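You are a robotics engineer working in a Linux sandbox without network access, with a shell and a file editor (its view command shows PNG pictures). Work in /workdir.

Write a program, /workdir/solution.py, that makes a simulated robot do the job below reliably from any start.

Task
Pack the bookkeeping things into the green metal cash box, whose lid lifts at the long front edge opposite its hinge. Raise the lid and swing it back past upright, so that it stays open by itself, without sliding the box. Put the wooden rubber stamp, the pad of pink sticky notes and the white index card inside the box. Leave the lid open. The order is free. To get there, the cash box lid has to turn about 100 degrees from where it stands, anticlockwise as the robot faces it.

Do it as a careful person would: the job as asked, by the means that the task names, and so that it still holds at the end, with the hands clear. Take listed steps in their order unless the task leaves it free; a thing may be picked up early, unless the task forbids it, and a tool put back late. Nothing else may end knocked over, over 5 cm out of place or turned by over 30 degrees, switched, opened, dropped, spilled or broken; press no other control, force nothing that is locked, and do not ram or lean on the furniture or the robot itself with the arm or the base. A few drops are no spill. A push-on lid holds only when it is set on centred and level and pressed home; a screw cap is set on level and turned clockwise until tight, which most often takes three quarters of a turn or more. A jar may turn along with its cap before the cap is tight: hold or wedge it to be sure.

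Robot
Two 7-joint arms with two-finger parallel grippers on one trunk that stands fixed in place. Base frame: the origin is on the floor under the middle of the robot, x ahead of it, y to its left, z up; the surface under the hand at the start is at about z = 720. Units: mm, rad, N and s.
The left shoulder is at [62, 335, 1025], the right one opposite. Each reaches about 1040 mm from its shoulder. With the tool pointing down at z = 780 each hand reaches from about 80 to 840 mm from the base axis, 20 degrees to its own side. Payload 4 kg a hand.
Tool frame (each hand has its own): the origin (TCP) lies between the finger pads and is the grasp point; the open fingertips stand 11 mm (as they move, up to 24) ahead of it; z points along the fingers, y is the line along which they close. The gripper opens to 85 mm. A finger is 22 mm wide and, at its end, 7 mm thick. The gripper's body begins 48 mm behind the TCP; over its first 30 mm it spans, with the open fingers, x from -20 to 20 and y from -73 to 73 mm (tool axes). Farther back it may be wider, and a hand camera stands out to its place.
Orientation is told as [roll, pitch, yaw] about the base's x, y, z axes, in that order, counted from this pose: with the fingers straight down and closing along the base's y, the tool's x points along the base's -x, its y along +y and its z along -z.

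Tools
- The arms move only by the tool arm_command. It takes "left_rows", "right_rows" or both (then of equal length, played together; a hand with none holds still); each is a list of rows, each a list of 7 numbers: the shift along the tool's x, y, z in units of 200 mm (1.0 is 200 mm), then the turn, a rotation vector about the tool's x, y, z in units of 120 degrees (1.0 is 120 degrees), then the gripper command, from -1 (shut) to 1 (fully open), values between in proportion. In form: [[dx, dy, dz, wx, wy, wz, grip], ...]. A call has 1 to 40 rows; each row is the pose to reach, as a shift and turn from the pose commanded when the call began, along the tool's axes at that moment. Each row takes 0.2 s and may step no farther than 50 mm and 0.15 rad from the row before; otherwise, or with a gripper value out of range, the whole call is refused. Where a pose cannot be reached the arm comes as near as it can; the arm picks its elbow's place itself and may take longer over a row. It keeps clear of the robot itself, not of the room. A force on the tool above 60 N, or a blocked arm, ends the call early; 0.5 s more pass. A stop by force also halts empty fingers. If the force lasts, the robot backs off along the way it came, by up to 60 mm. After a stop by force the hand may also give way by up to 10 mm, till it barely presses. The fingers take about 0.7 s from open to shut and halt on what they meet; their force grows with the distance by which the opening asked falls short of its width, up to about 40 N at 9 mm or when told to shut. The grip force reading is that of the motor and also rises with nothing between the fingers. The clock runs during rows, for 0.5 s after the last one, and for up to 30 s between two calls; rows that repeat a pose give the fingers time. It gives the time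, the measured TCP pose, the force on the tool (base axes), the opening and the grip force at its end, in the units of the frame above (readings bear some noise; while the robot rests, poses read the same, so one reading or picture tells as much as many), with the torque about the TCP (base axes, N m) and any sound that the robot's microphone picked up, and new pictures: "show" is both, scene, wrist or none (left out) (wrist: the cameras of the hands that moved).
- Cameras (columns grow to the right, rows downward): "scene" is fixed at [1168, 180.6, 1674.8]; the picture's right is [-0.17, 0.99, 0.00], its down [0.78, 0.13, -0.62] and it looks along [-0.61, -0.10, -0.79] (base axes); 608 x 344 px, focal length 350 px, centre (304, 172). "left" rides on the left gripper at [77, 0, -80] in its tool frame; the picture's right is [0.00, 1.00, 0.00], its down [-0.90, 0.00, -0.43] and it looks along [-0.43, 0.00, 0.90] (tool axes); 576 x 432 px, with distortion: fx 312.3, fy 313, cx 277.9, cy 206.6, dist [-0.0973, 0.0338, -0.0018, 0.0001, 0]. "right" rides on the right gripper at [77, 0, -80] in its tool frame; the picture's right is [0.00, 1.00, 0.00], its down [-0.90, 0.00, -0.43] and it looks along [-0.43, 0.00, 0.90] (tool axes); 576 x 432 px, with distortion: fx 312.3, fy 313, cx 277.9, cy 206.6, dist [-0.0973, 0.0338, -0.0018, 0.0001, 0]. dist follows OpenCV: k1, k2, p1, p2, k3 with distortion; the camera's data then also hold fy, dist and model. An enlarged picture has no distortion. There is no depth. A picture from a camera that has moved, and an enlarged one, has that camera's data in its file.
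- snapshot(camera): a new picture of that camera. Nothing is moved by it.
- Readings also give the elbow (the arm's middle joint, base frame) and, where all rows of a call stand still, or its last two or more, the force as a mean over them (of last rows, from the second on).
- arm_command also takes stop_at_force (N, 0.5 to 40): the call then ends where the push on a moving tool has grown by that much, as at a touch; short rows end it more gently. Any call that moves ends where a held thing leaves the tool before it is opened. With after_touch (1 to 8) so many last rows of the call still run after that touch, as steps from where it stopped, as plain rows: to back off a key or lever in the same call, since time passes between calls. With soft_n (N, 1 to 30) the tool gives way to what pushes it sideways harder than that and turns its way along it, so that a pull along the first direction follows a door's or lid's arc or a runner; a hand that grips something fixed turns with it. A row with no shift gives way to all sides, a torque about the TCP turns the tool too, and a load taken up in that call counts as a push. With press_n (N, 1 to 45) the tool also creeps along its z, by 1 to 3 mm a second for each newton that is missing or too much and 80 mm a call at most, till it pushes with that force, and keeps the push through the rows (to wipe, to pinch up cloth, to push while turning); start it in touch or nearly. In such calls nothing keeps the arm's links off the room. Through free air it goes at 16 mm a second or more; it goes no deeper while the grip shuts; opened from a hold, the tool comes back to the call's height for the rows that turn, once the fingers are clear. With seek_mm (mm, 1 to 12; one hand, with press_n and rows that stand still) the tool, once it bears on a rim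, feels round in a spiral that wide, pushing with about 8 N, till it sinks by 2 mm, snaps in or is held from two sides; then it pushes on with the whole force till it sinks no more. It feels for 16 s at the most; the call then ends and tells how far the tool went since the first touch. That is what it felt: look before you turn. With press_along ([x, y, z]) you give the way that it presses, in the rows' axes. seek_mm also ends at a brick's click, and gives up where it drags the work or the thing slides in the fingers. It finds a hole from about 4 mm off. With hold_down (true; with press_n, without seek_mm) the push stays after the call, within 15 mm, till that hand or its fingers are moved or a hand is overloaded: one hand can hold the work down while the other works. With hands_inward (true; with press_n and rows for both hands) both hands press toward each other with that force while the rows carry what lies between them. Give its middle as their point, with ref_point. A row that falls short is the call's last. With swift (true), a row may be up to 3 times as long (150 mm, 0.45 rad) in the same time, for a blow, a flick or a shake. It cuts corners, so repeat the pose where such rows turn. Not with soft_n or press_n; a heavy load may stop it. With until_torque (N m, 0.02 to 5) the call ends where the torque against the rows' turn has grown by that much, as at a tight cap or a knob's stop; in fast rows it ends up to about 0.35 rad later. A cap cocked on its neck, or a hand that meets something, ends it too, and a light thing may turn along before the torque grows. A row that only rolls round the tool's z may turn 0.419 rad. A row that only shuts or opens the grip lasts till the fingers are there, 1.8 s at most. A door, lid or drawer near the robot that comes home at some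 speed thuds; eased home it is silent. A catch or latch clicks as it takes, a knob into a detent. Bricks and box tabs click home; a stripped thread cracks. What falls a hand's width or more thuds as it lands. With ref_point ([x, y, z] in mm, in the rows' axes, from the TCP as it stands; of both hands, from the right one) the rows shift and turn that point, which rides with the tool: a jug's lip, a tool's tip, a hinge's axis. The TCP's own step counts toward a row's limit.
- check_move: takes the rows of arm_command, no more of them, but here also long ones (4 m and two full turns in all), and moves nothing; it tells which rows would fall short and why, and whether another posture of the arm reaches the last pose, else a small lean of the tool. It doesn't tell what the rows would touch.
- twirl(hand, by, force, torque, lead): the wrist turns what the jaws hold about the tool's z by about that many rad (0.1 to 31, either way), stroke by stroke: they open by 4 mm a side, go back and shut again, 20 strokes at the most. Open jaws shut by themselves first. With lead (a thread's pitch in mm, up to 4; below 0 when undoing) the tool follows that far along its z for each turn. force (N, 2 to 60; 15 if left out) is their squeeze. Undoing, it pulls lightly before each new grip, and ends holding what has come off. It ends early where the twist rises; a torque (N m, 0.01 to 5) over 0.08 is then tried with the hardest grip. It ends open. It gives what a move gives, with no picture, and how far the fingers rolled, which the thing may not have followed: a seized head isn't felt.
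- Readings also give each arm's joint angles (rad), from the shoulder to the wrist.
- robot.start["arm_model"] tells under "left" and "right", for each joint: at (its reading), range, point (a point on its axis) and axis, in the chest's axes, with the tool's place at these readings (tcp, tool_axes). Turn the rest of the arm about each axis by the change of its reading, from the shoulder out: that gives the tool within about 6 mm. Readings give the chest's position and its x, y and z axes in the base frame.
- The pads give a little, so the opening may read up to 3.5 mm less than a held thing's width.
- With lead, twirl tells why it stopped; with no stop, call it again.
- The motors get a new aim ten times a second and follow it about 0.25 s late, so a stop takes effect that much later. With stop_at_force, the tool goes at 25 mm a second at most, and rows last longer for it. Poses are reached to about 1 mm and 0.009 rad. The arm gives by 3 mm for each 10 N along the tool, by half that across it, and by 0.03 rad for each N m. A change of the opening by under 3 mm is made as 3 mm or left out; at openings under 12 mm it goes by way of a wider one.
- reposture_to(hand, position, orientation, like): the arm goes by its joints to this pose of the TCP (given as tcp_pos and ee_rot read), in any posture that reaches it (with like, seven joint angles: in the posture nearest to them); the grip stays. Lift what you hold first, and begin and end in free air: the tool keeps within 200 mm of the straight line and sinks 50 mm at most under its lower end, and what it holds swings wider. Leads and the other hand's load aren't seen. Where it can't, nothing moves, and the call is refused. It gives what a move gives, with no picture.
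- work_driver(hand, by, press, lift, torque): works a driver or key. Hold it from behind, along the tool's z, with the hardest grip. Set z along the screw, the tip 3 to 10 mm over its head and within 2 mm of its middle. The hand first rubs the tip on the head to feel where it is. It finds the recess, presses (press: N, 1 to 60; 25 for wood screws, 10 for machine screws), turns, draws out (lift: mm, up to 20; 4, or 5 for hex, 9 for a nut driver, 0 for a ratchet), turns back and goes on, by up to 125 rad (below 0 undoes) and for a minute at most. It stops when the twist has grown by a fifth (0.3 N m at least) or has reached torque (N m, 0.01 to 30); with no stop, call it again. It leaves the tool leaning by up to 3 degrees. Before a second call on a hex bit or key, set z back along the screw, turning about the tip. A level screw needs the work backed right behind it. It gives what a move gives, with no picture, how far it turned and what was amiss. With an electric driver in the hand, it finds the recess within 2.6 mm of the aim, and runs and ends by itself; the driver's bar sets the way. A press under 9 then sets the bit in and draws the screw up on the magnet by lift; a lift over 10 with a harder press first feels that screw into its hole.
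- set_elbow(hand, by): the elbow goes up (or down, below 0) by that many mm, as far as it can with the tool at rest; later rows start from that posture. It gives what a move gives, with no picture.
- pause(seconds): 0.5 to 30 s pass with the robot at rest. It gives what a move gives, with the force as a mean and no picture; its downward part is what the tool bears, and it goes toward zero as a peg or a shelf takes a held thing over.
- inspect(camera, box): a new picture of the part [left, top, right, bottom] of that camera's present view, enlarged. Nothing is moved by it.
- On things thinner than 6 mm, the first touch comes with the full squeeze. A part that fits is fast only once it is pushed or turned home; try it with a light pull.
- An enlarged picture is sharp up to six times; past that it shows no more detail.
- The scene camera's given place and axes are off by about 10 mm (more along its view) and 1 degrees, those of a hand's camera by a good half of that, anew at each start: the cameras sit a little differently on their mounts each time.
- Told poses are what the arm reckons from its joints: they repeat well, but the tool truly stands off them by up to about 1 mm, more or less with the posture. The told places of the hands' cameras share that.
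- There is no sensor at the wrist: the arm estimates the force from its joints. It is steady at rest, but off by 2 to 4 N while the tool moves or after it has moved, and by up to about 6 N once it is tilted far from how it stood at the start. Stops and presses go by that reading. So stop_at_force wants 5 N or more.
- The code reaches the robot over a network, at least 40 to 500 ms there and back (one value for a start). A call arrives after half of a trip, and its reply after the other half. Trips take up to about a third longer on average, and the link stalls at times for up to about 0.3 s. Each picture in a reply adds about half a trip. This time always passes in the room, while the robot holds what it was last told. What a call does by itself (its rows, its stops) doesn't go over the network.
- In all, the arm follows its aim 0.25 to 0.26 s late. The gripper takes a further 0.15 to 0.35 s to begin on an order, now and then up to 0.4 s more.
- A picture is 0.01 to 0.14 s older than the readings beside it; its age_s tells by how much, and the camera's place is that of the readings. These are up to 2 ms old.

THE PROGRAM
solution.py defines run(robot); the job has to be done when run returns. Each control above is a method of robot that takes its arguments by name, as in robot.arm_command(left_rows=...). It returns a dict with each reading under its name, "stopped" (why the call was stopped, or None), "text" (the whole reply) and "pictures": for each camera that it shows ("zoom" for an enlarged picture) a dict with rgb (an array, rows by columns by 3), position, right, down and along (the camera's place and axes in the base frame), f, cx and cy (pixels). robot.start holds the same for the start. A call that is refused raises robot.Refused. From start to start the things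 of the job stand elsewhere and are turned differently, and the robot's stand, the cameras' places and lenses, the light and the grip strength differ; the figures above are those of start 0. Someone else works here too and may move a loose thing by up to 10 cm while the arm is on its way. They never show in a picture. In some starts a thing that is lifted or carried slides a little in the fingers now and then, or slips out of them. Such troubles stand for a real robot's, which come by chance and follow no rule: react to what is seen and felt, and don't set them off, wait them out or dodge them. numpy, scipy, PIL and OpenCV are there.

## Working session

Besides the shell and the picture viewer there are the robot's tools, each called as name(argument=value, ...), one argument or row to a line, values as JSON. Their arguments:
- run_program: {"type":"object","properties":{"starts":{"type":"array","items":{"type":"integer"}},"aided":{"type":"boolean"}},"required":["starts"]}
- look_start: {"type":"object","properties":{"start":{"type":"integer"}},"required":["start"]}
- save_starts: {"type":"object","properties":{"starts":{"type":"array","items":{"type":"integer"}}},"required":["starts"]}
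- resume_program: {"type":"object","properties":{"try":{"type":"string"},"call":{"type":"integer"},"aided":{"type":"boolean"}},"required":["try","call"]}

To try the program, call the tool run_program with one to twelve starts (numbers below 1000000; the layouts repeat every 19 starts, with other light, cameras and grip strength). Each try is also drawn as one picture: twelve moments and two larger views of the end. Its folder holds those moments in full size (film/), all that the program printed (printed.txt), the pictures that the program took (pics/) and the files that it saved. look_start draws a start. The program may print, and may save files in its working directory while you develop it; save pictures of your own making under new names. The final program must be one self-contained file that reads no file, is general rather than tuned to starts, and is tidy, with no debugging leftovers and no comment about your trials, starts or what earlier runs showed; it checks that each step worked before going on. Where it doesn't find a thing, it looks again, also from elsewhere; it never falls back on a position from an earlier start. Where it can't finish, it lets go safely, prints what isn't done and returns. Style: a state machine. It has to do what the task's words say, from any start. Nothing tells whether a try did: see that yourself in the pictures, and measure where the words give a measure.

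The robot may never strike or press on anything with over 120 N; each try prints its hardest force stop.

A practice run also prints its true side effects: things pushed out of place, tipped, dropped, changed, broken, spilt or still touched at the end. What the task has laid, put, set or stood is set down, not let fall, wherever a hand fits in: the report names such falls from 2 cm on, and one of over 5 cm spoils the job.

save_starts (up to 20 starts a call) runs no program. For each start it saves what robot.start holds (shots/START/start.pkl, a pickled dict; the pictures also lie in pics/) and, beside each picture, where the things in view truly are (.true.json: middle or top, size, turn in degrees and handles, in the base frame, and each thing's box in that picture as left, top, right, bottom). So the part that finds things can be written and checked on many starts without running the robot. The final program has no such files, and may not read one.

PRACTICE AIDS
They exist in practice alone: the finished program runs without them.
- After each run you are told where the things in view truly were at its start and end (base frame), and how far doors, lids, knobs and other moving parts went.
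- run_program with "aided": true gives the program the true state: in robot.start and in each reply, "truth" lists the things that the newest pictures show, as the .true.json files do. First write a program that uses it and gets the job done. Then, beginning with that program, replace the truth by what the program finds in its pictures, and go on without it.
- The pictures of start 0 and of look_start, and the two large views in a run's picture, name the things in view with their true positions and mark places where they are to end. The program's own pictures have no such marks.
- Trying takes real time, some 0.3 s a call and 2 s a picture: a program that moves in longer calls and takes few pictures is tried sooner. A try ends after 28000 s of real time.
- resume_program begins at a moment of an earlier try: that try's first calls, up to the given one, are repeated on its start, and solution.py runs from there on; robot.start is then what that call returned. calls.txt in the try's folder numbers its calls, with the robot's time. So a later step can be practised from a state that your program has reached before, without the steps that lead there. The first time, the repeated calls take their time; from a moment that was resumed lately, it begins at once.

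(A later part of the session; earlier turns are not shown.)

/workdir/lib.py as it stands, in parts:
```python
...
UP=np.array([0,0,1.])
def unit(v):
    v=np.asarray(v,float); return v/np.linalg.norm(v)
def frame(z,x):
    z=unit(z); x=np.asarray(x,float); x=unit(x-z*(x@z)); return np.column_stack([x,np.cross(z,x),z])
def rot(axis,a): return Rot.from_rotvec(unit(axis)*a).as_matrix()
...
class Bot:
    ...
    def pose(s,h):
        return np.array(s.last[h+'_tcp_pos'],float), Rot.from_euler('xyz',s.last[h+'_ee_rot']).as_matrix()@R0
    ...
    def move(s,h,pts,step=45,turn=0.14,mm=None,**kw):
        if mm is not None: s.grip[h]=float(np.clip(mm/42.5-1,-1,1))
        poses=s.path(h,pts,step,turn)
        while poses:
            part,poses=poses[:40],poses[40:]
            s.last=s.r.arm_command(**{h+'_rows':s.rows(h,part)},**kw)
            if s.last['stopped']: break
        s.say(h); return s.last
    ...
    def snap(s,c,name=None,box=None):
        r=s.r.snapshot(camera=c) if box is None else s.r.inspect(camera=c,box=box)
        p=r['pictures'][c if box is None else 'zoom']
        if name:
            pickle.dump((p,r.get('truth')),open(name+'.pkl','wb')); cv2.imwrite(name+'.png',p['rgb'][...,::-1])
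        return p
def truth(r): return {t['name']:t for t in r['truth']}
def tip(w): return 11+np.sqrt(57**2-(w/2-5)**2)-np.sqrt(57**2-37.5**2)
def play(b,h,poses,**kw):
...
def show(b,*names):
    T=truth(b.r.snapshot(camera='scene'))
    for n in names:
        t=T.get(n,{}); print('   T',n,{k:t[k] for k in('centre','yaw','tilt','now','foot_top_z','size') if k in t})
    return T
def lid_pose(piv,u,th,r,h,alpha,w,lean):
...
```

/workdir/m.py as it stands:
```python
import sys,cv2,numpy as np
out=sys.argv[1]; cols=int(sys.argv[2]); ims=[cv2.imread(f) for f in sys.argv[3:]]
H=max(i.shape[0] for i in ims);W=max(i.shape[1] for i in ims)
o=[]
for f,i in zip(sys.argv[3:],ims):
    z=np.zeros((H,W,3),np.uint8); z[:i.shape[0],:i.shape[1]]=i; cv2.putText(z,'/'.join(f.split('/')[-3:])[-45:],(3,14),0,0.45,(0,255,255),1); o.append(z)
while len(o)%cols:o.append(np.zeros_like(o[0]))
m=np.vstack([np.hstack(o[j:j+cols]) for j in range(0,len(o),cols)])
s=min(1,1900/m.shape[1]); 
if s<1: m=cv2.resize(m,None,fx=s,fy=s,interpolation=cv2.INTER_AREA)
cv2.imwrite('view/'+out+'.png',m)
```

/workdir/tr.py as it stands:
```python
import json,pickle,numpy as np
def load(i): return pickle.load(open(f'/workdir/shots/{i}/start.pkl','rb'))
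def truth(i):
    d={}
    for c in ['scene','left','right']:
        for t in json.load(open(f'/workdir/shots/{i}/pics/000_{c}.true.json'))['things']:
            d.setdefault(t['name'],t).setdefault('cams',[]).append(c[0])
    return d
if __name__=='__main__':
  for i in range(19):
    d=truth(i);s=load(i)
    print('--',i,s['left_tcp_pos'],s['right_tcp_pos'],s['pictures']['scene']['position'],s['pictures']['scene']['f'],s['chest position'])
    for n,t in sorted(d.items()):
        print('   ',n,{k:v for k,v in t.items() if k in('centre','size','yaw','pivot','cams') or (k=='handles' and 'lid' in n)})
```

run_program(
  starts=[1],
  aided=true,
)

```text
start 1: the program ran to its end; ended at 30 s after 24 calls; force stops 0; side effects: none; picture: runs/003_start1/film.png
truly, at the start (base frame, mm): cash box lid middle [483.0, -224.0, 796.0], turned to -0.0 degrees (shut 0.0, open 105.0); rubber stamp middle [594.0, -33.0, 759.0], turned -6.0 degrees; sticky notes middle [491.0, 153.0, 725.0], turned 39.0 degrees; index card middle [636.0, 152.0, 721.0], turned -52.0 degrees; cash box middle [484.0, -223.0, 746.0], turned -45.0 degrees
truly, at the end (base frame, mm): cash box lid middle [578.0, -129.0, 854.0], turned to 105.0 degrees (shut 0.0, open 105.0); rubber stamp middle [594.0, -33.0, 759.0], turned -6.0 degrees; cash box top [486.0, -221.0, 724.0], turned -45.0 degrees; sticky notes middle [491.0, 153.0, 725.0], turned 39.0 degrees; index card middle [636.0, 152.0, 721.0], turned -52.0 degrees; cash box middle [486.0, -221.0, 746.0], turned -45.0 degrees
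truly, parts that move: cash box lid turns from 0 (shut) to 105 (open) degrees: -0 at the start, -0 to 105 on the way, 105 at the end
ize': [250.0, 168.0, 53.0]}
   T cash box lid {'centre': [490.0, -218.0, 816.0], 'now': 13.3}
right t 12.5 p [475.1, -238.1, 906.7] rot [0.737, 0.157, -0.644] F [1.3, -2.2, -2.7] op 52.0 gf 1.0 q [-1.114, 0.906, -1.311, 2.161, 0.525, 0.354, 2.077] stop None | ["right joints allow a turn about the tool's z of: [6.283, -1.745]"]
   T cash box {'centre': [486.0, -221.0, 746.0], 'yaw': -45.0, 'tilt': 0, 'foot_top_z': [720.0, 773.0], 'size': [250.0, 168.0, 53.0]}
   T cash box lid {'centre': [511.0, -196.0, 850.0], 'now': 42.6}
right t 16.4 p [527.1, -182.9, 945.2] rot [0.339, 0.091, -0.752] F [0.0, -0.3, -1.2] op 43.6 gf 0.1 q [-0.557, 0.635, -1.072, 1.756, 0.447, 0.808, 1.759] stop None | ["right joints allow a turn about the tool's z of: [5.76, -1.92]"]
   T cash box {'centre': [486.0, -221.0, 746.0], 'yaw': -45.0, 'tilt': 0, 'foot_top_z': [720.0, 773.0], 'size': [250.0, 168.0, 53.0]}
   T cash box lid {'centre': [543.0, -164.0, 865.0], 'now': 72.8}
right t 20.1 p [575.9, -131.6, 943.9] rot [0.044, 0.011, -0.784] F [3.1, 0.9, 0.0] op 43.6 gf 0.6 q [-0.07, 0.778, -0.841, 1.285, 0.56, 1.276, 1.6] stop None | ["right joints allow a turn about the tool's z of: [5.76, -1.745]"]
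   T cash box {'centre': [486.0, -221.0, 746.0], 'yaw': -45.0, 'tilt': 0, 'foot_top_z': [720.0, 773.0], 'size': [250.0, 168.0, 53.0]}
   T cash box lid {'centre': [575.0, -131.0, 856.0], 'now': 102.7}
right t 24.0 p [588.5, -117.6, 935.2] rot [0.057, -0.004, -0.784] F [1.3, -0.8, -0.2] op 80.0 gf 0.1 q [-0.03, 0.806, -0.822, 1.251, 0.581, 1.262, 1.585] stop None | ["right joints allow a turn about the tool's z of: [5.585, -1.745]"]
   T cash box {'centre': [486.0, -221.0, 746.0], 'yaw': -45.0, 'tilt': 0, 'foot_top_z': [720.0, 773.0], 'size': [250.0, 168.0, 53.0]}
   T cash box lid {'centre': [578.0, -129.0, 854.0], 'now': 105.0}
right t 26.3 p [585.4, -120.3, 1005.3] rot [0.059, -0.002, -0.783] F [1.8, -0.8, -2.2] op 80.0 gf 0.0 q [-0.024, 0.742, -0.846, 1.126, 0.531, 1.424, 1.637] stop None | ["right joints allow a turn about the tool's z of: [5.236, -1.571]"]
   T cash box {'centre': [486.0, -221.0, 746.0], 'yaw': -45.0, 'tilt': 0, 'foot_top_z': [720.0, 773.0], 'size': [250.0, 168.0, 53.0]}
   T cash box lid {'centre': [578.0, -129.0, 854.0], 'now': 105.0}
right t 28.7 p [460.7, -246.2, 1104.5] rot [0.002, -0.005, -0.295] F [0.3, -2.1, -0.8] op 85.2 gf 0.0 q [-0.538, 0.422, -1.15, 1.388, 0.386, 1.567, 2.269] stop None | ["right joints allow a turn about the tool's z of: [5.76, -1.396]"]
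```

```bash
cd /workdir; cut -c1-220 runs/003_start1/printed.txt | head -12; python3 m.py a 3 $(ls runs/003_start1/pics/*{right,left}.png | grep -v 000_) $(ls runs/003_start1/pics/*scene.png | sed -n '2p;4p;7p;9p')
```

```text
right t 3.8 p [401.9, -310.6, 799.1] rot [1.319, 0.053, -0.583] F [1.9, -1.6, -1.6] op 70.4 gf 0.1 q [-1.775, 1.892, -1.189, 2.227, 0.86, 0.485, 2.794] stop None | ["right joints allow a turn about the tool's z of: [6.28
right t 5.4 p [420.3, -292.2, 800.4] rot [1.314, 0.052, -0.581] F [1.3, -1.5, -2.2] op 70.4 gf 0.0 q [-1.676, 1.862, -1.171, 2.238, 0.895, 0.375, 2.737] stop None | ["right joints allow a turn about the tool's z of: [6.2
   T cash box {'centre': [484.0, -223.0, 746.0], 'yaw': -45.0, 'tilt': 0, 'foot_top_z': [720.0, 773.0], 'size': [250.0, 168.0, 53.0]}
   T cash box lid {'centre': [483.0, -224.0, 796.0], 'now': -0.0}
right t 8.5 p [434.3, -276.9, 851.5] rot [1.115, 0.098, -0.6] F [1.5, -4.3, -4.0] op 70.8 gf 1.5 q [-1.449, 1.419, -1.203, 2.339, 0.806, 0.143, 2.426] stop None | ["right joints allow a turn about the tool's z of: [6.283
   T cash box {'centre': [486.0, -222.0, 746.0], 'yaw': -45.0, 'tilt': 0, 'foot_top_z': [720.0, 773.0], 'size': [250.0, 168.0, 53.0]}
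   T cash box lid {'centre': [490.0, -218.0, 816.0], 'now': 13.3}
right t 12.5 p [475.1, -238.1, 906.7] rot [0.737, 0.157, -0.644] F [1.3, -2.2, -2.7] op 52.0 gf 1.0 q [-1.114, 0.906, -1.311, 2.161, 0.525, 0.354, 2.077] stop None | ["right joints allow a turn about the tool's z of: [6.
   T cash box {'centre': [486.0, -221.0, 746.0], 'yaw': -45.0, 'tilt': 0, 'foot_top_z': [720.0, 773.0], 'size': [250.0, 168.0, 53.0]}
   T cash box lid {'centre': [511.0, -196.0, 850.0], 'now': 42.6}
right t 16.4 p [527.1, -182.9, 945.2] rot [0.339, 0.091, -0.752] F [0.0, -0.3, -1.2] op 43.6 gf 0.1 q [-0.557, 0.635, -1.072, 1.756, 0.447, 0.808, 1.759] stop None | ["right joints allow a turn about the tool's z of: [5.
   T cash box {'centre': [486.0, -221.0, 746.0], 'yaw': -45.0, 'tilt': 0, 'foot_top_z': [720.0, 773.0], 'size': [250.0, 168.0, 53.0]}
```

View /workdir/view/a.png

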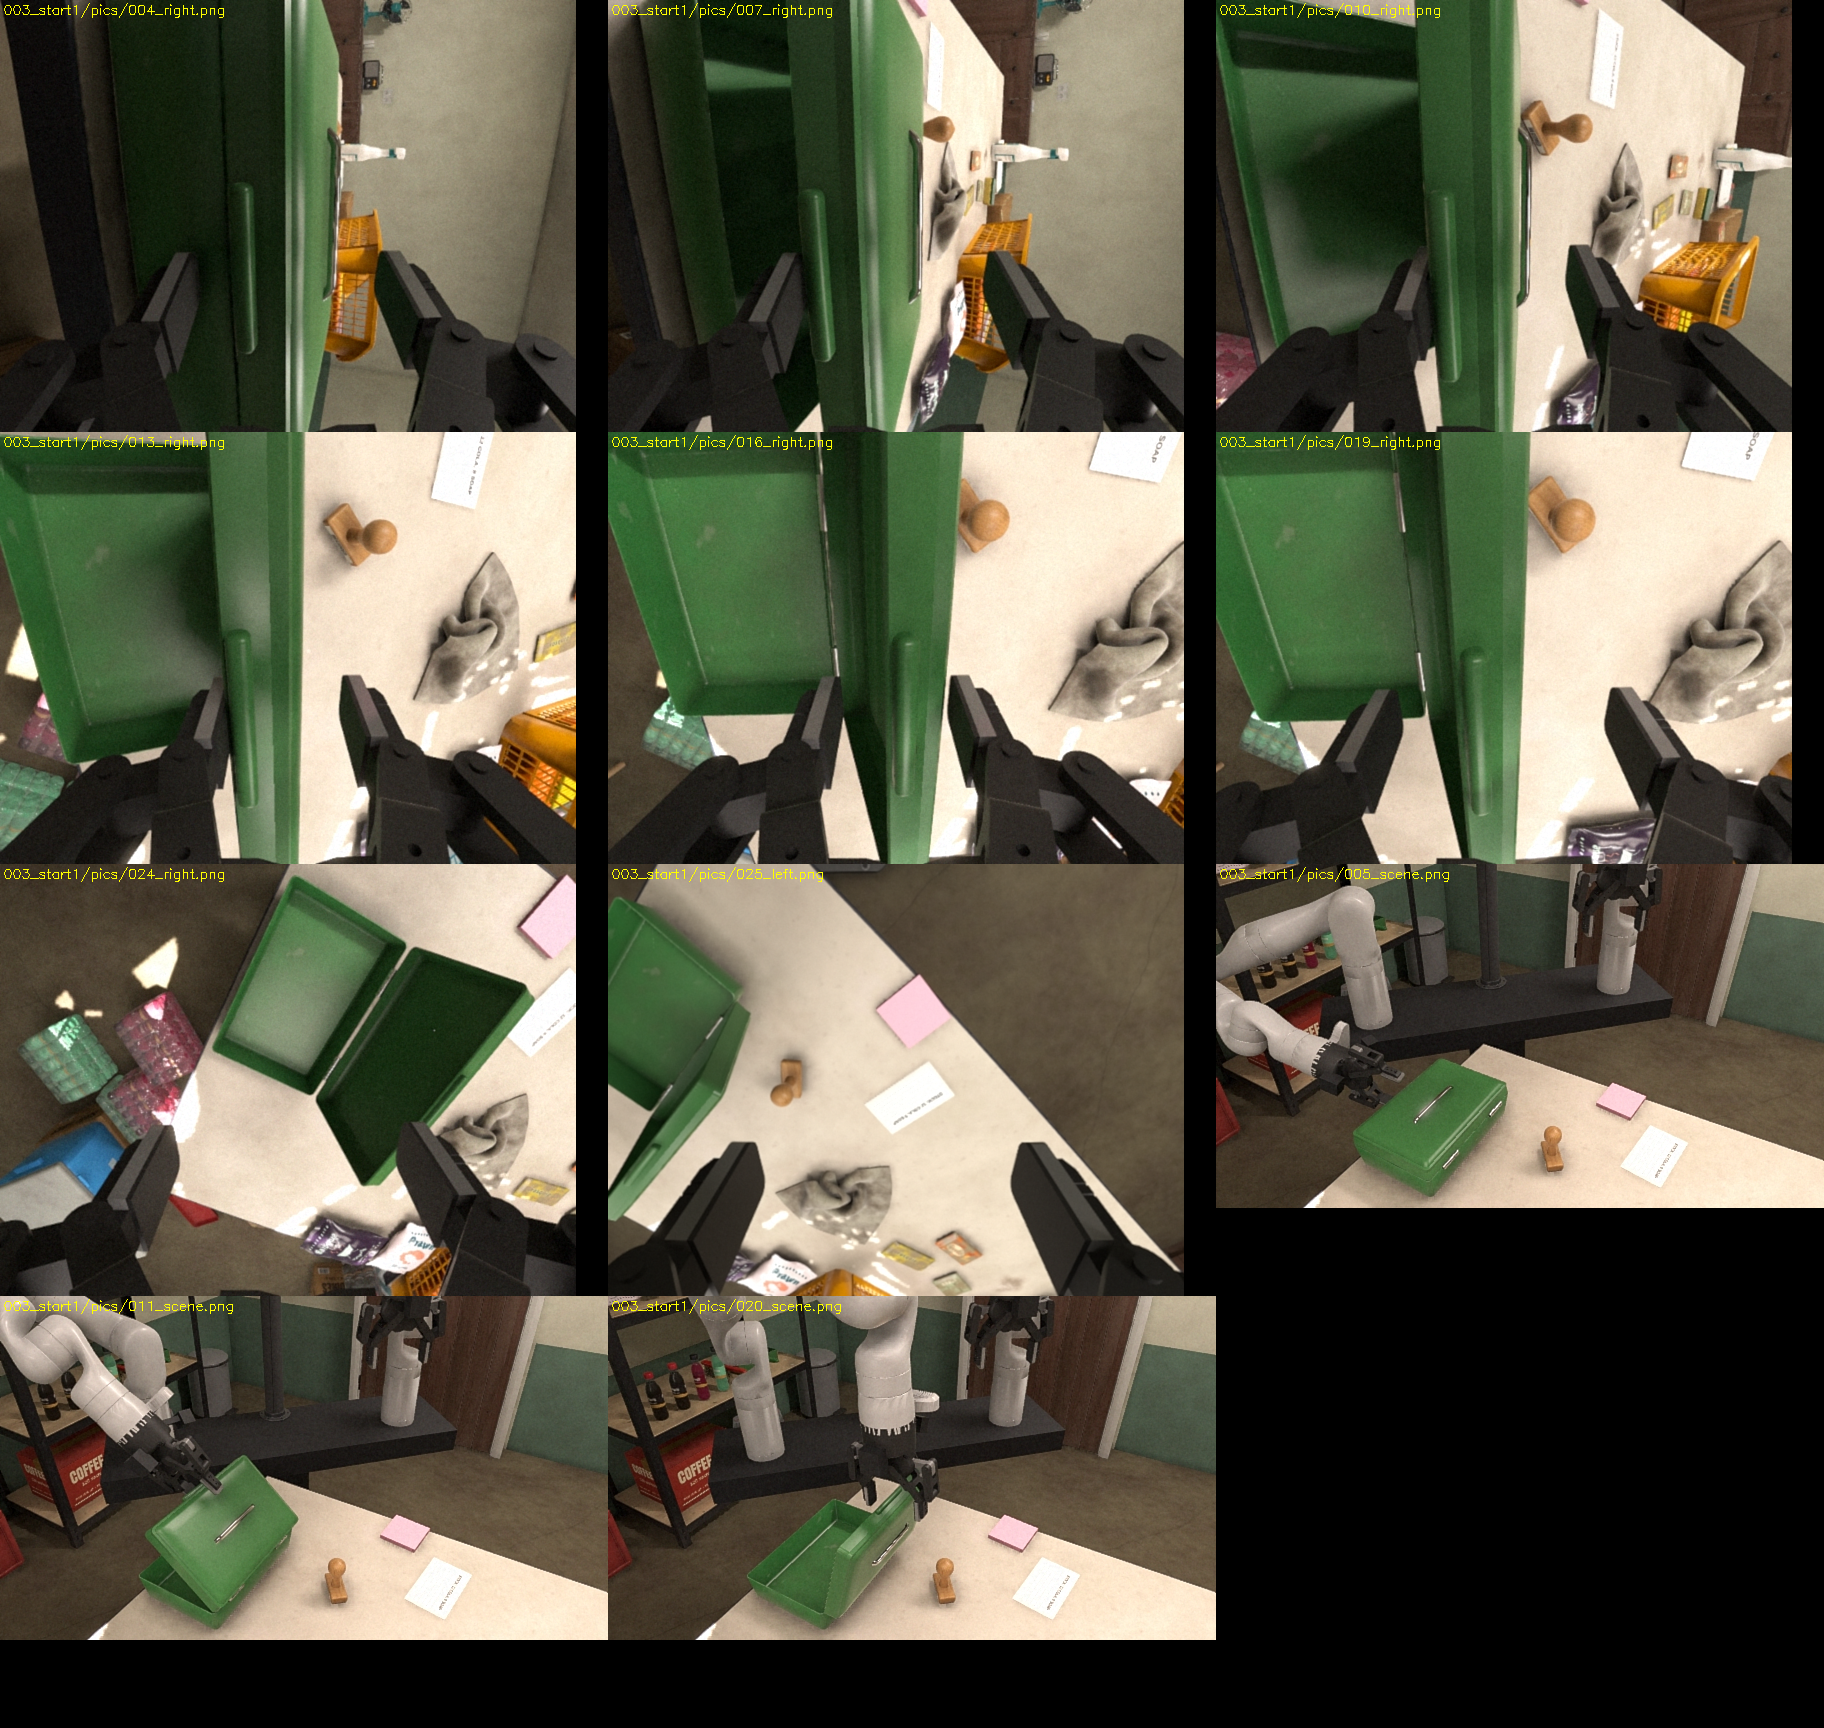

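```bash
cd /workdir; python3 - <<'E'
from tr import *
for i in range(19):
    d=truth(i); piv=np.array(d['cash box lid']['pivot'])[:2]; u=np.array([1,1])/2**.5; v=np.array([1,-1])/2**.5; c=piv-85.6*u
    print(i,*[(n[:8],int((d[n]['centre'][:2]-c)@u),int((d[n]['centre'][:2]-c)@v),int(np.hypot(*(np.array(d[n]['centre'][:2])-[60,330])))) for n in ('rubber stamp','sticky notes','index card')], 'edge',int((277-c[0]+c[1])/2**.5))
E
cat >> lib.py <<'E'
def lid_at(piv,u,th):
    f=lambda xs,ys:np.interp(th,xs,ys)
    return lid_pose(piv,u,th,f([42,63],[173.5,148]),f([0,42,63,80,100],[0,-1,-12,-4,0]),f([0,30,60,100],[15,25,25,-12]),f([50,65,85],[70,56,42]),f([50,100],[12,0]))
def open_lid(b,piv,u):
    p,R,w=lid_pose(piv,u,0,200,-12,15,70,12)
    b.move('right',[(p+UP*150,R),(p,R)],mm=w)
    p,R,w=lid_pose(piv,u,0,173.5,-12,15,70,12)
    b.move('right',[(p,R)],step=8)
    for a,z in((0,42),(42,99)):
        play(b,'right',[lid_at(piv,u,t) for t in np.arange(a,z+.1,3)]); show(b,'cash box','cash box lid')
    play(b,'right',[lid_pose(piv,u,99,148,0,-12,w,0) for w in np.linspace(42,80,10)])
    p,R=b.pose('right')
    R2=frame(-UP,[-1,0.3,0])
    b.move('right',[(p-R[:,2]*70,R),([400,-420,1080],R2)],mm=85); show(b,'cash box','cash box lid')
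def leaning(toward,lean,flip=1):
    "tool tipped so the fingers point along `toward`; camera on the near side"
    t=unit(toward); a=np.radians(lean)
    return frame(t*np.sin(a)-UP*np.cos(a),-t*flip)
E
cat > e3.py <<'E'
def run(robot):
    b=Bot(robot); T=truth(robot.start); L=T['cash box lid']
    piv=np.array(L['pivot']); u=unit([1,1,0]); v=np.cross(u,UP)
    open_lid(b,piv,u)
    C=T['index card']; c=np.array(C['centre']); c[2]=721; a=np.radians(C['yaw']); ax=np.array([np.cos(a),np.sin(a),0]); ax*=np.sign(ax@v)
    turn=np.arctan2(np.cross(ax,v)[2],ax@v)
    edge=277/2**.5
    c2=c+v*(edge+18-c@v)
    k=c+ax*20; k2=c2+v*20
    t=k-[60,330,721]
    R=leaning(rot(UP,np.clip(-turn/2,-.4,.4))@t,20); R2=rot(UP,turn)@R
    w=35
    off=lambda R:-R[:,2]*tip(w)-R[:,0]*11
    b.move('left',[(k+off(R)+UP*130,R)],mm=w); b.snap('left','c1')
    b.move('left',[(k+off(R)+UP*10,R)]); b.snap('left','c2')
    b.move('left',[(k+off(R)-UP*6,R)],step=2,stop_at_force=6); show(b,'index card')
    p,_=b.pose('left'); dz=p[2]-(k+off(R))[2]; print('dz',dz)
    b.move('left',[(k2+off(R2)+UP*dz,R2)],step=10,turn=.06,press_n=8,press_along=list(R.T@-UP)); show(b,'index card'); print('want',c2,k2+off(R2)+UP*dz)
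    p,R=b.pose('left')
    b.move('left',[(p+UP*20,R)],step=10)
    R=frame(-UP,-u)
    b.move('left',[(c2+UP*130,R)],mm=85); b.snap('left','c3'); show(b,'index card')
E
cat lib.py e3.py > solution.py
```

```text
0 ('rubber s', 383, -92, 690) ('sticky n', 212, -265, 459) ('index ca', 585, -125, 786) edge -304
1 ('rubber s', 211, -56, 645) ('sticky n', 270, -260, 465) ('index ca', 371, -157, 602) edge -304
2 ('rubber s', 147, -73, 669) ('sticky n', 325, -251, 542) ('index ca', 509, -237, 654) edge -353
3 ('rubber s', 230, -50, 668) ('sticky n', 107, -248, 448) ('index ca', 440, -114, 702) edge -304
4 ('rubber s', 383, -161, 659) ('sticky n', 202, -211, 524) ('index ca', 525, -121, 781) edge -304
5 ('rubber s', 326, -260, 517) ('sticky n', 155, -119, 583) ('index ca', 526, -206, 687) edge -304
6 ('rubber s', 298, -75, 713) ('sticky n', 311, -263, 549) ('index ca', 497, -239, 678) edge -354
7 ('rubber s', 394, -82, 679) ('sticky n', 203, -226, 477) ('index ca', 425, -247, 555) edge -304
8 ('rubber s', 333, -138, 625) ('sticky n', 298, -241, 519) ('index ca', 553, -210, 703) edge -304
9 ('rubber s', 265, -86, 645) ('sticky n', 11, -255, 437) ('index ca', 515, -222, 668) edge -304
10 ('rubber s', 218, -63, 652) ('sticky n', 334, -169, 599) ('index ca', 495, -235, 644) edge -304
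11 ('rubber s', 130, -69, 628) ('sticky n', 73, -224, 468) ('index ca', 383, -204, 595) edge -304
12 ('rubber s', 217, -89, 614) ('sticky n', 159, -203, 492) ('index ca', 482, -152, 666) edge -304
13 ('rubber s', 304, -196, 561) ('sticky n', 200, -180, 535) ('index ca', 560, -271, 668) edge -304
14 ('rubber s', 350, -248, 513) ('sticky n', 220, -88, 616) ('index ca', 579, -237, 666) edge -304
15 ('rubber s', 63, -202, 493) ('sticky n', 269, -255, 516) ('index ca', 429, -117, 722) edge -304
16 ('rubber s', 159, -88, 606) ('sticky n', 272, -142, 578) ('index ca', 552, -207, 668) edge -304
17 ('rubber s', 222, -85, 695) ('sticky n', 118, -208, 547) ('index ca', 441, -215, 692) edge -354
18 ('rubber s', 215, -92, 623) ('sticky n', 107, -210, 486) ('index ca', 445, -127, 694) edge -304
```

run_program(
  starts=[0],
  aided=true,
)

```text
start 0: the program ran to its end; ended at 37 s after 22 calls; force stops 0; side effects: none; picture: runs/004_start0/film.png
truly, at the start (base frame, mm): cash box lid middle [518.0, -189.0, 796.0], turned to -0.0 degrees (shut 0.0, open 105.0); rubber stamp middle [726.0, 149.0, 759.0], turned -41.0 degrees; sticky notes middle [483.0, 151.0, 725.0], turned -131.0 degrees; index card middle [846.0, 315.0, 721.0], turned 91.0 degrees; cash box middle [520.0, -187.0, 746.0], turned -45.0 degrees
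truly, at the end (base frame, mm): cash box lid middle [612.0, -96.0, 854.0], turned to 105.0 degrees (shut 0.0, open 105.0); rubber stamp middle [726.0, 149.0, 759.0], turned -41.0 degrees; cash box top [520.0, -187.0, 724.0], turned -45.0 degrees; sticky notes middle [483.0, 151.0, 725.0], turned -131.0 degrees; index card middle [846.0, 315.0, 721.0], turned 91.0 degrees; sandwich biscuit pack middle [1057.0, 314.0, 727.0], turned 41.0 degrees; dust rag middle [900.0, 58.0, 733.0], its own corners [[882.0, 42.0, 723.0], [812.0, 156.0, 724.0], [1040.0, 104.0, 724.0], [885.0, -68.0, 723.0]], 61% lying open; cash box middle [520.0, -187.0, 746.0], turned -45.0 degrees
truly, parts that move: cash box lid turns from 0 (shut) to 105 (open) degrees: -0 at the start, -0 to 105 on the way, 105 at the end
87.0, 746.0], 'yaw': -45.0, 'tilt': 0, 'foot_top_z': [720.0, 773.0], 'size': [250.0, 168.0, 53.0]}
   T cash box lid {'centre': [612.0, -96.0, 854.0], 'now': 105.0}
left t 23.5 p [808.7, 283.1, 899.9] rot [-0.007, -0.321, -0.391] F [-0.1, -0.4, 1.6] op 35.1 gf 0.1 q [-0.3, 1.361, -1.67, 0.756, 1.515, 1.471, 3.061] stop None | ['left hand out of reach, approached as far as the arm can: row 13 (row 13: joint 7 at its end (1 is at the shoulder); short by 4.0 mm and 0.0 rad)', "left joints allow a turn about the tool's z of: [0.0, -6.109]"]
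left t 24.7 p [814.4, 286.0, 878.3] rot [-0.004, -0.325, -0.393] F [-0.5, -0.1, 0.4] op 35.1 gf 0.0 q [-0.302, 1.407, -1.702, 0.764, 1.574, 1.457, 3.061] stop None | ['left hand out of reach, approached as far as the arm can: row 1 (row 1: joint 7 at its end (1 is at the shoulder); short by 15.0 mm and 0.017 rad)', "left joints allow a turn about the tool's z of: [0.0, -6.109]"]
left t 30.0 p [823.3, 290.3, 839.4] rot [-0.004, -0.335, -0.395] F [0.2, 0.1, -0.6] op 35.1 gf 0.1 q [-0.311, 1.478, -1.726, 0.777, 1.637, 1.412, 3.067] stop None | ['left hand out of reach, approached as far as the arm can: row 1 (row 1: joint 7 at its end (1 is at the shoulder); short by 41.0 mm and 0.017 rad)', "left joints allow a turn about the tool's z of: [0.0, -6.109]"]
   T index card {'centre': [846.0, 315.0, 721.0], 'yaw': 91.0, 'tilt': 0, 'foot_top_z': [720.0, 722.0], 'size': [127.0, 76.0, 2.0]}
dz 92.38093831265178
left t 33.8 p [746.6, 415.5, 792.8] rot [-0.003, -0.351, 0.344] F [0.3, 0.6, 1.0] op 35.1 gf 0.1 q [-0.599, 1.466, -1.545, 1.262, 1.761, 1.389, 2.11] stop None | ["left joints allow a turn about the tool's z of: [0.873, -5.585]"]
   T index card {'centre': [846.0, 315.0, 721.0], 'yaw': 91.0, 'tilt': 0, 'foot_top_z': [720.0, 722.0], 'size': [127.0, 76.0, 2.0]}
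want [731.72792206 429.27207794 721.        ] [747.97823597 415.87448784 839.4       ]
left t 35.0 p [746.8, 414.9, 813.1] rot [-0.003, -0.351, 0.342] F [1.1, -0.1, 2.4] op 35.1 gf 0.1 q [-0.595, 1.433, -1.553, 1.25, 1.728, 1.405, 2.124] stop None | ["left joints allow a turn about the tool's z of: [0.873, -5.585]"]
left t 36.6 p [732.1, 429.3, 851.2] rot [-0.003, 0.0, 0.787] F [1.4, -1.3, -0.3] op 84.8 gf 0.1 q [-0.421, 1.391, -1.59, 0.667, 1.471, 1.721, 2.098] stop None | ["left joints allow a turn about the tool's z of: [0.873, -5.236]"]
   T index card {'centre': [846.0, 315.0, 721.0], 'yaw': 91.0, 'tilt': 0, 'foot_top_z': [720.0, 722.0], 'size': [127.0, 76.0, 2.0]}
```

```bash
cd /workdir; cat runs/004_start0/calls.txt | head -14; grep -h "T cash" runs/004_start0/printed.txt | cut -c1-100; cat >> lib.py <<'E'
def heading(a): return np.array([np.cos(a),np.sin(a),0.])
def swing(z):
    a=np.cross(-UP,z); s=np.linalg.norm(a)
    return a/s*np.arctan2(s,-z[2]) if s>1e-9 else np.zeros(3)
def split(R,lo):
    sw=swing(R[:,2]); x=Rot.from_rotvec(-sw).apply(R[:,0]); return sw,(np.arctan2(x[1],x[0])-lo)%(2*np.pi)+lo
def join(sw,psi): return Rot.from_rotvec(sw).as_matrix()@frame(-UP,heading(psi))
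def glide(b,h,p,R,**kw):
    lo=np.radians(-250 if h=='left' else -110)
    p0,R0_=b.pose(h); s0,a0=split(R0_,lo); s1,a1=split(R,lo)
    n=int(np.ceil(max(np.linalg.norm(p-p0)/45,(abs(a1-a0)+np.linalg.norm(s1-s0))/.135,1)))
    return b.move(h,[(p0+(p-p0)*f,join(s0+(s1-s0)*f,a0+(a1-a0)*f)) for f in np.arange(1,n+1)/n],step=49,turn=.149,**kw)
E
cat > e3.py <<'E'
def run(robot):
    b=Bot(robot); T=truth(robot.snapshot(camera='scene'))
    u=unit([1,1,0]); v=np.cross(u,UP)
    C=T['index card']; c=np.array(C['centre']); c[2]=721; a=np.radians(C['yaw']); ax=np.array([np.cos(a),np.sin(a),0]); ax*=np.sign(ax@v)
    turn=np.arctan2(np.cross(ax,v)[2],ax@v)
    edge=277/2**.5
    c2=c+v*(edge+18-c@v)
    k=c+ax*20; k2=c2+v*20
    t=k-[60,330,721]
    R=leaning(rot(UP,np.clip(-turn/2,-.4,.4))@t,25,-1); R2=rot(UP,turn)@R
    w=45
    off=lambda R:-R[:,2]*tip(w)+R[:,0]*11
    glide(b,'left',k+off(R)+R[:,2]*-130,R,mm=w); b.snap('left','c1')
    b.move('left',[(k+off(R)+UP*10,R)]); b.snap('left','c2')
    b.move('left',[(k+off(R)-UP*6,R)],step=2,stop_at_force=6); show(b,'index card')
    p,_=b.pose('left'); dz=p[2]-(k+off(R))[2]; print('dz',dz)
    b.move('left',[(k2+off(R2)+UP*dz,R2)],step=10,turn=.06,press_n=8,press_along=list(R.T@-UP)); show(b,'index card'); print('want',c2,k2+off(R2)+UP*dz)
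    p,R=b.pose('left')
    b.move('left',[(p+UP*20,R)],step=10)
    R=frame(-UP,-u)
    glide(b,'left',c2+UP*130,R,mm=85); b.snap('left','c3'); show(b,'index card')
E
cat lib.py e3.py > solution.py
```

```text
1 3.6 s arm_command
2 5.0 s arm_command
3 8.6 s arm_command
4 8.7 s snapshot
5 13.4 s arm_command
6 13.6 s snapshot
7 16.2 s arm_command
8 19.2 s arm_command
9 19.4 s snapshot
10 23.5 s arm_command
11 23.6 s snapshot
12 24.7 s arm_command
13 24.8 s snapshot
14 29.1 s arm_command
   T cash box {'centre': [520.0, -187.0, 746.0], 'yaw': -45.0, 'tilt': 0, 'foot_top_z': [720.0, 773.
   T cash box lid {'centre': [544.0, -163.0, 849.0], 'now': 41.1}
   T cash box {'centre': [520.0, -187.0, 746.0], 'yaw': -45.0, 'tilt': 0, 'foot_top_z': [720.0, 773.
   T cash box lid {'centre': [611.0, -97.0, 855.0], 'now': 103.9}
   T cash box {'centre': [520.0, -187.0, 746.0], 'yaw': -45.0, 'tilt': 0, 'foot_top_z': [720.0, 773.
   T cash box lid {'centre': [612.0, -96.0, 854.0], 'now': 105.0}
```

resume_program(
  try="004_start0",
  call=9,
  aided=true,
)

```text
start 0: the program ran to its end; ended at 40 s after 13 calls; force stops 0; side effects: none; picture: runs/005_start0/film.png
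truly, at the start (base frame, mm): cash box lid middle [518.0, -189.0, 796.0], turned to -0.0 degrees (shut 0.0, open 105.0); rubber stamp middle [726.0, 149.0, 759.0], turned -41.0 degrees; sticky notes middle [483.0, 151.0, 725.0], turned -131.0 degrees; index card middle [846.0, 315.0, 721.0], turned 91.0 degrees; cash box middle [520.0, -187.0, 746.0], turned -45.0 degrees
truly, at the end (base frame, mm): cash box lid middle [612.0, -96.0, 854.0], turned to 105.0 degrees (shut 0.0, open 105.0); rubber stamp middle [726.0, 149.0, 759.0], turned -41.0 degrees; cash box top [520.0, -187.0, 724.0], turned -45.0 degrees; sticky notes middle [483.0, 151.0, 725.0], turned -131.0 degrees; index card middle [762.0, 400.0, 721.0], turned 109.0 degrees; sandwich biscuit pack middle [1057.0, 314.0, 727.0], turned 41.0 degrees; dust rag middle [900.0, 58.0, 733.0], its own corners [[882.0, 42.0, 723.0], [812.0, 156.0, 724.0], [1040.0, 104.0, 724.0], [885.0, -68.0, 723.0]], 61% lying open; cash box middle [520.0, -187.0, 746.0], turned -45.0 degrees
truly, parts that move: cash box lid turns from 0 (shut) to 105 (open) degrees: -0 at the start, -0 to 105 on the way, 105 at the end
left t 25.0 p [797.2, 319.2, 864.0] rot [0.002, 0.433, 2.717] F [0.8, 0.4, 0.6] op 45.2 gf 0.1 q [0.044, 0.929, 0.257, 1.093, -0.572, 0.82, 0.827] stop None | ["left joints allow a turn about the tool's z of: [2.967, -4.189]"]
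left t 26.6 p [846.5, 293.8, 756.2] rot [0.0, 0.434, 2.714] F [1.4, 0.3, -0.6] op 45.2 gf 0.1 q [0.068, 1.189, 0.265, 0.88, -0.62, 0.763, 0.798] stop None | ["left joints allow a turn about the tool's z of: [2.793, -4.014]"]
left t 29.1 p [847.1, 294.9, 746.8] rot [-0.004, 0.442, 2.712] F [-1.5, -0.3, 2.4] op 45.2 gf 0.3 q [0.063, 1.199, 0.253, 0.888, -0.623, 0.737, 0.812] stop stopped in row 9 (left hand): the force on the tool changed by as much as was asked; the commanded pose now lies on the row's line, as far along as the tool got | ["left joints allow a turn about the tool's z of: [2.793, -4.014]", "stopped in row 9 (left hand): the force on the tool changed by as much as was asked; the commanded pose now lies on the row's line, as far along as the tool got"]
   T index card {'centre': [846.0, 315.0, 721.0], 'yaw': 91.0, 'tilt': 0, 'foot_top_z': [720.0, 722.0], 'size': [127.0, 76.0, 2.0]}
dz 0.9225401166615939
left t 33.2 p [749.2, 413.9, 746.3] rot [0.005, 0.447, -2.803] F [0.2, -4.1, 6.0] op 45.6 gf 0.9 q [0.194, 1.031, 0.497, 1.422, -0.768, 0.401, 0.311] stop None | ["left joints allow a turn about the tool's z of: [4.189, -3.665]"]
   T index card {'centre': [764.0, 399.0, 721.0], 'yaw': 109.0, 'tilt': 0, 'foot_top_z': [720.0, 722.0], 'size': [127.0, 76.0, 2.0]}
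want [731.72792206 429.27207794 721.        ] [746.37603658 415.30863893 746.8       ]
left t 34.4 p [746.3, 416.1, 758.9] rot [-0.004, 0.436, -2.805] F [0.3, 2.4, 0.8] op 45.2 gf 0.0 q [0.206, 1.012, 0.525, 1.421, -0.747, 0.442, 0.29] stop None | ["left joints allow a turn about the tool's z of: [4.189, -3.665]"]
left t 39.8 p [732.2, 429.3, 851.6] rot [-0.005, -0.002, 0.782] F [-0.6, -1.0, 1.3] op 85.3 gf 0.0 q [-0.15, 1.075, -0.003, 0.7, 0.0, 1.363, 2.508] stop None | ["left joints allow a turn about the tool's z of: [0.698, -5.934]"]
   T index card {'centre': [762.0, 400.0, 721.0], 'yaw': 109.0, 'tilt': 0, 'foot_top_z': [720.0, 722.0], 'size': [127.0, 76.0, 2.0]}
```

```bash
cd /workdir; python3 m.py a 3 runs/005_start0/c?.png runs/005_start0/film/0[5-7]*; cat > e4.py <<'E'
def cardpose(b):
    C=truth(b.r.snapshot(camera='scene'))['index card']; c=np.array(C['centre']); c[2]=721; return c,np.radians(C['yaw'])
def run(robot):
    b=Bot(robot)
    u=unit([1,1,0]); v=np.cross(u,UP)
    sg=1
    for lean,w,press,step,dist,turn in [(0,70,('n',8),10,60,0),(0,70,('z',2),10,60,0),(0,70,('z',4),10,60,0),(0,70,('z',2),4,60,0),(0,70,('z',2),10,0,.5),(0,70,('z',2),10,0,.5),(20,70,('z',2),10,60,0),(20,70,('z',2),10,60,0),(0,0,('z',2),10,60,0),(0,30,('z',2),10,60,.4)]:
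        c,a=cardpose(b); ax=heading(a); ax*=np.sign(ax@v)
        R=leaning(np.cross(UP,ax),lean,1); R2=rot(UP,turn*sg)@R
        c2=c-v*dist*sg; sg=-sg
        off=lambda R:-R[:,2]*tip(w)-R[:,0]*11*(lean>0)
        glide(b,'left',c+off(R)+UP*8,R,mm=w); b.move('left',[(None,None)]*4)
        b.move('left',[(c+off(R)-UP*6,R)],step=2,stop_at_force=6)
        p,_=b.pose('left'); dz=p[2]-(c+off(R))[2]
        if press[0]=='n': b.move('left',[(c2+off(R2)+UP*dz,R2)],step=step,turn=.06,press_n=press[1],press_along=list(R.T@-UP))
        else:
            dz-=press[1]
            b.move('left',[(c+off(R)+UP*dz,R),(None,None),(c2+off(R2)+UP*dz,R2)],step=step,turn=.06)
        F=b.last['left_contact_force']
        p,R=b.pose('left'); b.move('left',[(p+UP*12,R)],step=6)
        c3,a3=cardpose(b)
        print('RES',lean,w,press,step,'dz',round(dz,1),'want',(c2-c).round(),round(np.degrees(-turn*sg)),'got',c3-c,round(np.degrees(a3-a)),F)
E
cat lib.py e4.py > solution.py
```

```text
(no output)
```

run_program(
  starts=[1],
  aided=true,
)

```text
start 1: the program ran to its end; ended at 106 s after 70 calls; force stops 0; side effects: none; picture: runs/006_start1/film.png
truly, at the start (base frame, mm): cash box lid middle [483.0, -224.0, 796.0], turned to -0.0 degrees (shut 0.0, open 105.0); rubber stamp middle [594.0, -33.0, 759.0], turned -6.0 degrees; sticky notes middle [491.0, 153.0, 725.0], turned 39.0 degrees; index card middle [636.0, 152.0, 721.0], turned -52.0 degrees; cash box middle [484.0, -223.0, 746.0], turned -45.0 degrees
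truly, at the end (base frame, mm): cash box lid middle [483.0, -224.0, 796.0], turned to -0.0 degrees (shut 0.0, open 105.0); rubber stamp middle [594.0, -33.0, 759.0], turned -6.0 degrees; sticky notes middle [491.0, 153.0, 725.0], turned 39.0 degrees; index card middle [634.0, 169.0, 721.0], turned -68.0 degrees; dust rag middle [865.0, 22.0, 733.0], its own corners [[846.0, 7.0, 723.0], [777.0, 121.0, 724.0], [1004.0, 68.0, 724.0], [850.0, -103.0, 723.0]], 61% lying open; sandwich biscuit pack middle [1022.0, 279.0, 727.0], turned 41.0 degrees; cash box middle [484.0, -223.0, 746.0], turned -45.0 degrees; wafer pack middle [1050.0, 166.0, 725.0], turned 53.0 degrees
truly, parts that move: cash box lid turns from 0 (shut) to 105 (open) degrees: -0 at the start, -0 to -0 on the way, -0 at the end
7 (left hand): the force on the tool changed by as much as was asked; the commanded pose now lies on the row's line, as far along as the tool got | ["left joints allow a turn about the tool's z of: [1.222, -5.934]", "stopped in row 7 (left hand): the force on the tool changed by as much as was asked; the commanded pose now lies on the row's line, as far along as the tool got"]
left t 94.3 p [593.1, 202.4, 746.1] rot [0.002, -0.005, 0.529] F [1.3, -1.8, 3.5] op 0.0 gf 26.5 q [0.047, 0.944, -0.339, 1.466, 0.391, 0.798, 2.082] stop None | ["left joints allow a turn about the tool's z of: [1.396, -6.283]"]
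left t 95.5 p [592.8, 202.2, 756.2] rot [0.004, -0.005, 0.529] F [1.2, 1.6, -0.2] op 0.0 gf 24.6 q [0.044, 0.927, -0.344, 1.464, 0.387, 0.817, 2.084] stop None | ["left joints allow a turn about the tool's z of: [1.396, -6.283]"]
RES 0 0 ('z', 2) 10 dz -1.4 want [-42.  42.   0.] 0 got [-26.  27.   0.] 1 [1.3, -1.8, 3.5]
left t 98.1 p [608.8, 187.0, 753.5] rot [-0.002, 0.002, 0.537] F [-1.5, -0.7, 0.0] op 30.0 gf 0.1 q [0.065, 0.965, -0.349, 1.381, 0.377, 0.86, 2.082] stop None | ["left joints allow a turn about the tool's z of: [1.396, -6.109]"]
left t 99.7 p [608.8, 187.0, 753.6] rot [-0.002, 0.002, 0.537] F [-1.4, -0.6, -0.1] op 30.0 gf 0.1 q [0.065, 0.965, -0.349, 1.382, 0.377, 0.859, 2.082] stop None | ["left joints allow a turn about the tool's z of: [1.396, -6.109]"]
left t 101.8 p [609.5, 186.7, 745.9] rot [-0.002, 0.002, 0.537] F [-0.4, -0.5, 2.5] op 30.0 gf 0.2 q [0.068, 0.979, -0.346, 1.381, 0.38, 0.848, 2.079] stop stopped in row 6 (left hand): the force on the tool changed by as much as was asked; the commanded pose now lies on the row's line, as far along as the tool got | ["left joints allow a turn about the tool's z of: [1.396, -6.109]", "stopped in row 6 (left hand): the force on the tool changed by as much as was asked; the commanded pose now lies on the row's line, as far along as the tool got"]
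left t 104.4 p [651.2, 145.4, 745.8] rot [0.003, 0.003, 0.143] F [-2.7, 4.2, 2.6] op 30.0 gf 0.3 q [0.106, 1.096, -0.443, 1.129, 0.468, 1.016, 2.417] stop None | ["left joints allow a turn about the tool's z of: [0.873, -6.283]"]
left t 105.6 p [650.9, 144.7, 755.0] rot [0.002, 0.002, 0.143] F [0.5, 0.8, -0.8] op 30.0 gf 0.1 q [0.105, 1.082, -0.449, 1.127, 0.464, 1.03, 2.419] stop None | ["left joints allow a turn about the tool's z of: [0.873, -6.283]"]
RES 0 30 ('z', 2) 10 dz -1.3 want [ 42. -42.   0.] -23 got [ 25. -18.   0.] -9 [-2.7, 4.2, 2.6]
```

```bash
cd /workdir; grep RES runs/006*/printed.txt; head -8 runs/006*/printed.txt | cut -c1-130
```

```text
RES 0 70 ('n', 8) 10 dz 1.0 want [-42.  42.   0.] 0 got [-30.  29.   0.] -2 [1.4, -3.1, 8.0]
RES 0 70 ('z', 2) 10 dz -1.0 want [ 42. -42.   0.] 0 got [ 25. -23.   0.] -1 [-2.5, 0.9, 5.7]
RES 0 70 ('z', 4) 10 dz -2.8 want [-42.  42.   0.] 0 got [-30.  30.   0.] -2 [0.9, -0.8, 3.3]
RES 0 70 ('z', 2) 4 dz -1.2 want [ 42. -42.   0.] 0 got [ 31. -28.   0.] 0 [-1.5, 1.0, 4.7]
RES 0 70 ('z', 2) 10 dz -1.0 want [0. 0. 0.] 29 got [-2. -3.  0.] 4 [1.7, -0.8, 2.2]
RES 0 70 ('z', 2) 10 dz -1.0 want [0. 0. 0.] -29 got [5. 3. 0.] -6 [-0.1, -1.3, 2.9]
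RES 20 70 ('z', 2) 10 dz -1.1 want [-42.  42.   0.] 0 got [-25.  23.   0.] -2 [0.7, -2.4, 4.5]
RES 20 70 ('z', 2) 10 dz -0.7 want [ 42. -42.   0.] 0 got [ 25. -23.   0.] 1 [-2.0, 1.7, 4.5]
RES 0 0 ('z', 2) 10 dz -1.4 want [-42.  42.   0.] 0 got [-26.  27.   0.] 1 [1.3, -1.8, 3.5]
RES 0 30 ('z', 2) 10 dz -1.3 want [ 42. -42.   0.] -23 got [ 25. -18.   0.] -9 [-2.7, 4.2, 2.6]
left t 3.1 p [636.2, 151.8, 745.4] rot [0.003, 0.0, 0.66] F [-0.5, -0.4, 1.3] op 70.4 gf 0.2 q [0.192, 1.026, -0.22, 1.218, 0.239,
left t 4.8 p [635.8, 151.8, 745.5] rot [0.001, -0.002, 0.66] F [-1.3, 0.6, 1.2] op 70.4 gf 0.0 q [0.192, 1.025, -0.22, 1.223, 0.23
left t 7.2 p [636.1, 151.6, 738.5] rot [0.002, -0.002, 0.668] F [-0.4, 1.7, 3.0] op 70.4 gf 0.0 q [0.192, 1.037, -0.218, 1.222, 0.
left t 9.6 p [596.4, 192.2, 737.7] rot [-0.016, -0.002, 0.66] F [1.4, -3.1, 8.0] op 71.6 gf 3.6 q [0.115, 0.944, -0.229, 1.463, 0.
left t 10.8 p [593.3, 194.9, 744.1] rot [-0.003, 0.004, 0.662] F [-0.9, 0.3, -1.5] op 70.4 gf 0.1 q [0.112, 0.934, -0.232, 1.461, 
RES 0 70 ('n', 8) 10 dz 1.0 want [-42.  42.   0.] 0 got [-30.  29.   0.] -2 [1.4, -3.1, 8.0]
left t 12.9 p [606.1, 180.4, 745.5] rot [-0.003, 0.002, 0.628] F [-0.9, 2.0, -1.9] op 70.4 gf 0.0 q [0.133, 0.96, -0.243, 1.391, 0
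left t 14.6 p [605.9, 180.6, 745.5] rot [-0.004, 0.002, 0.63] F [-1.5, 1.5, -1.5] op 70.4 gf 0.0 q [0.131, 0.958, -0.243, 1.395, 0
```

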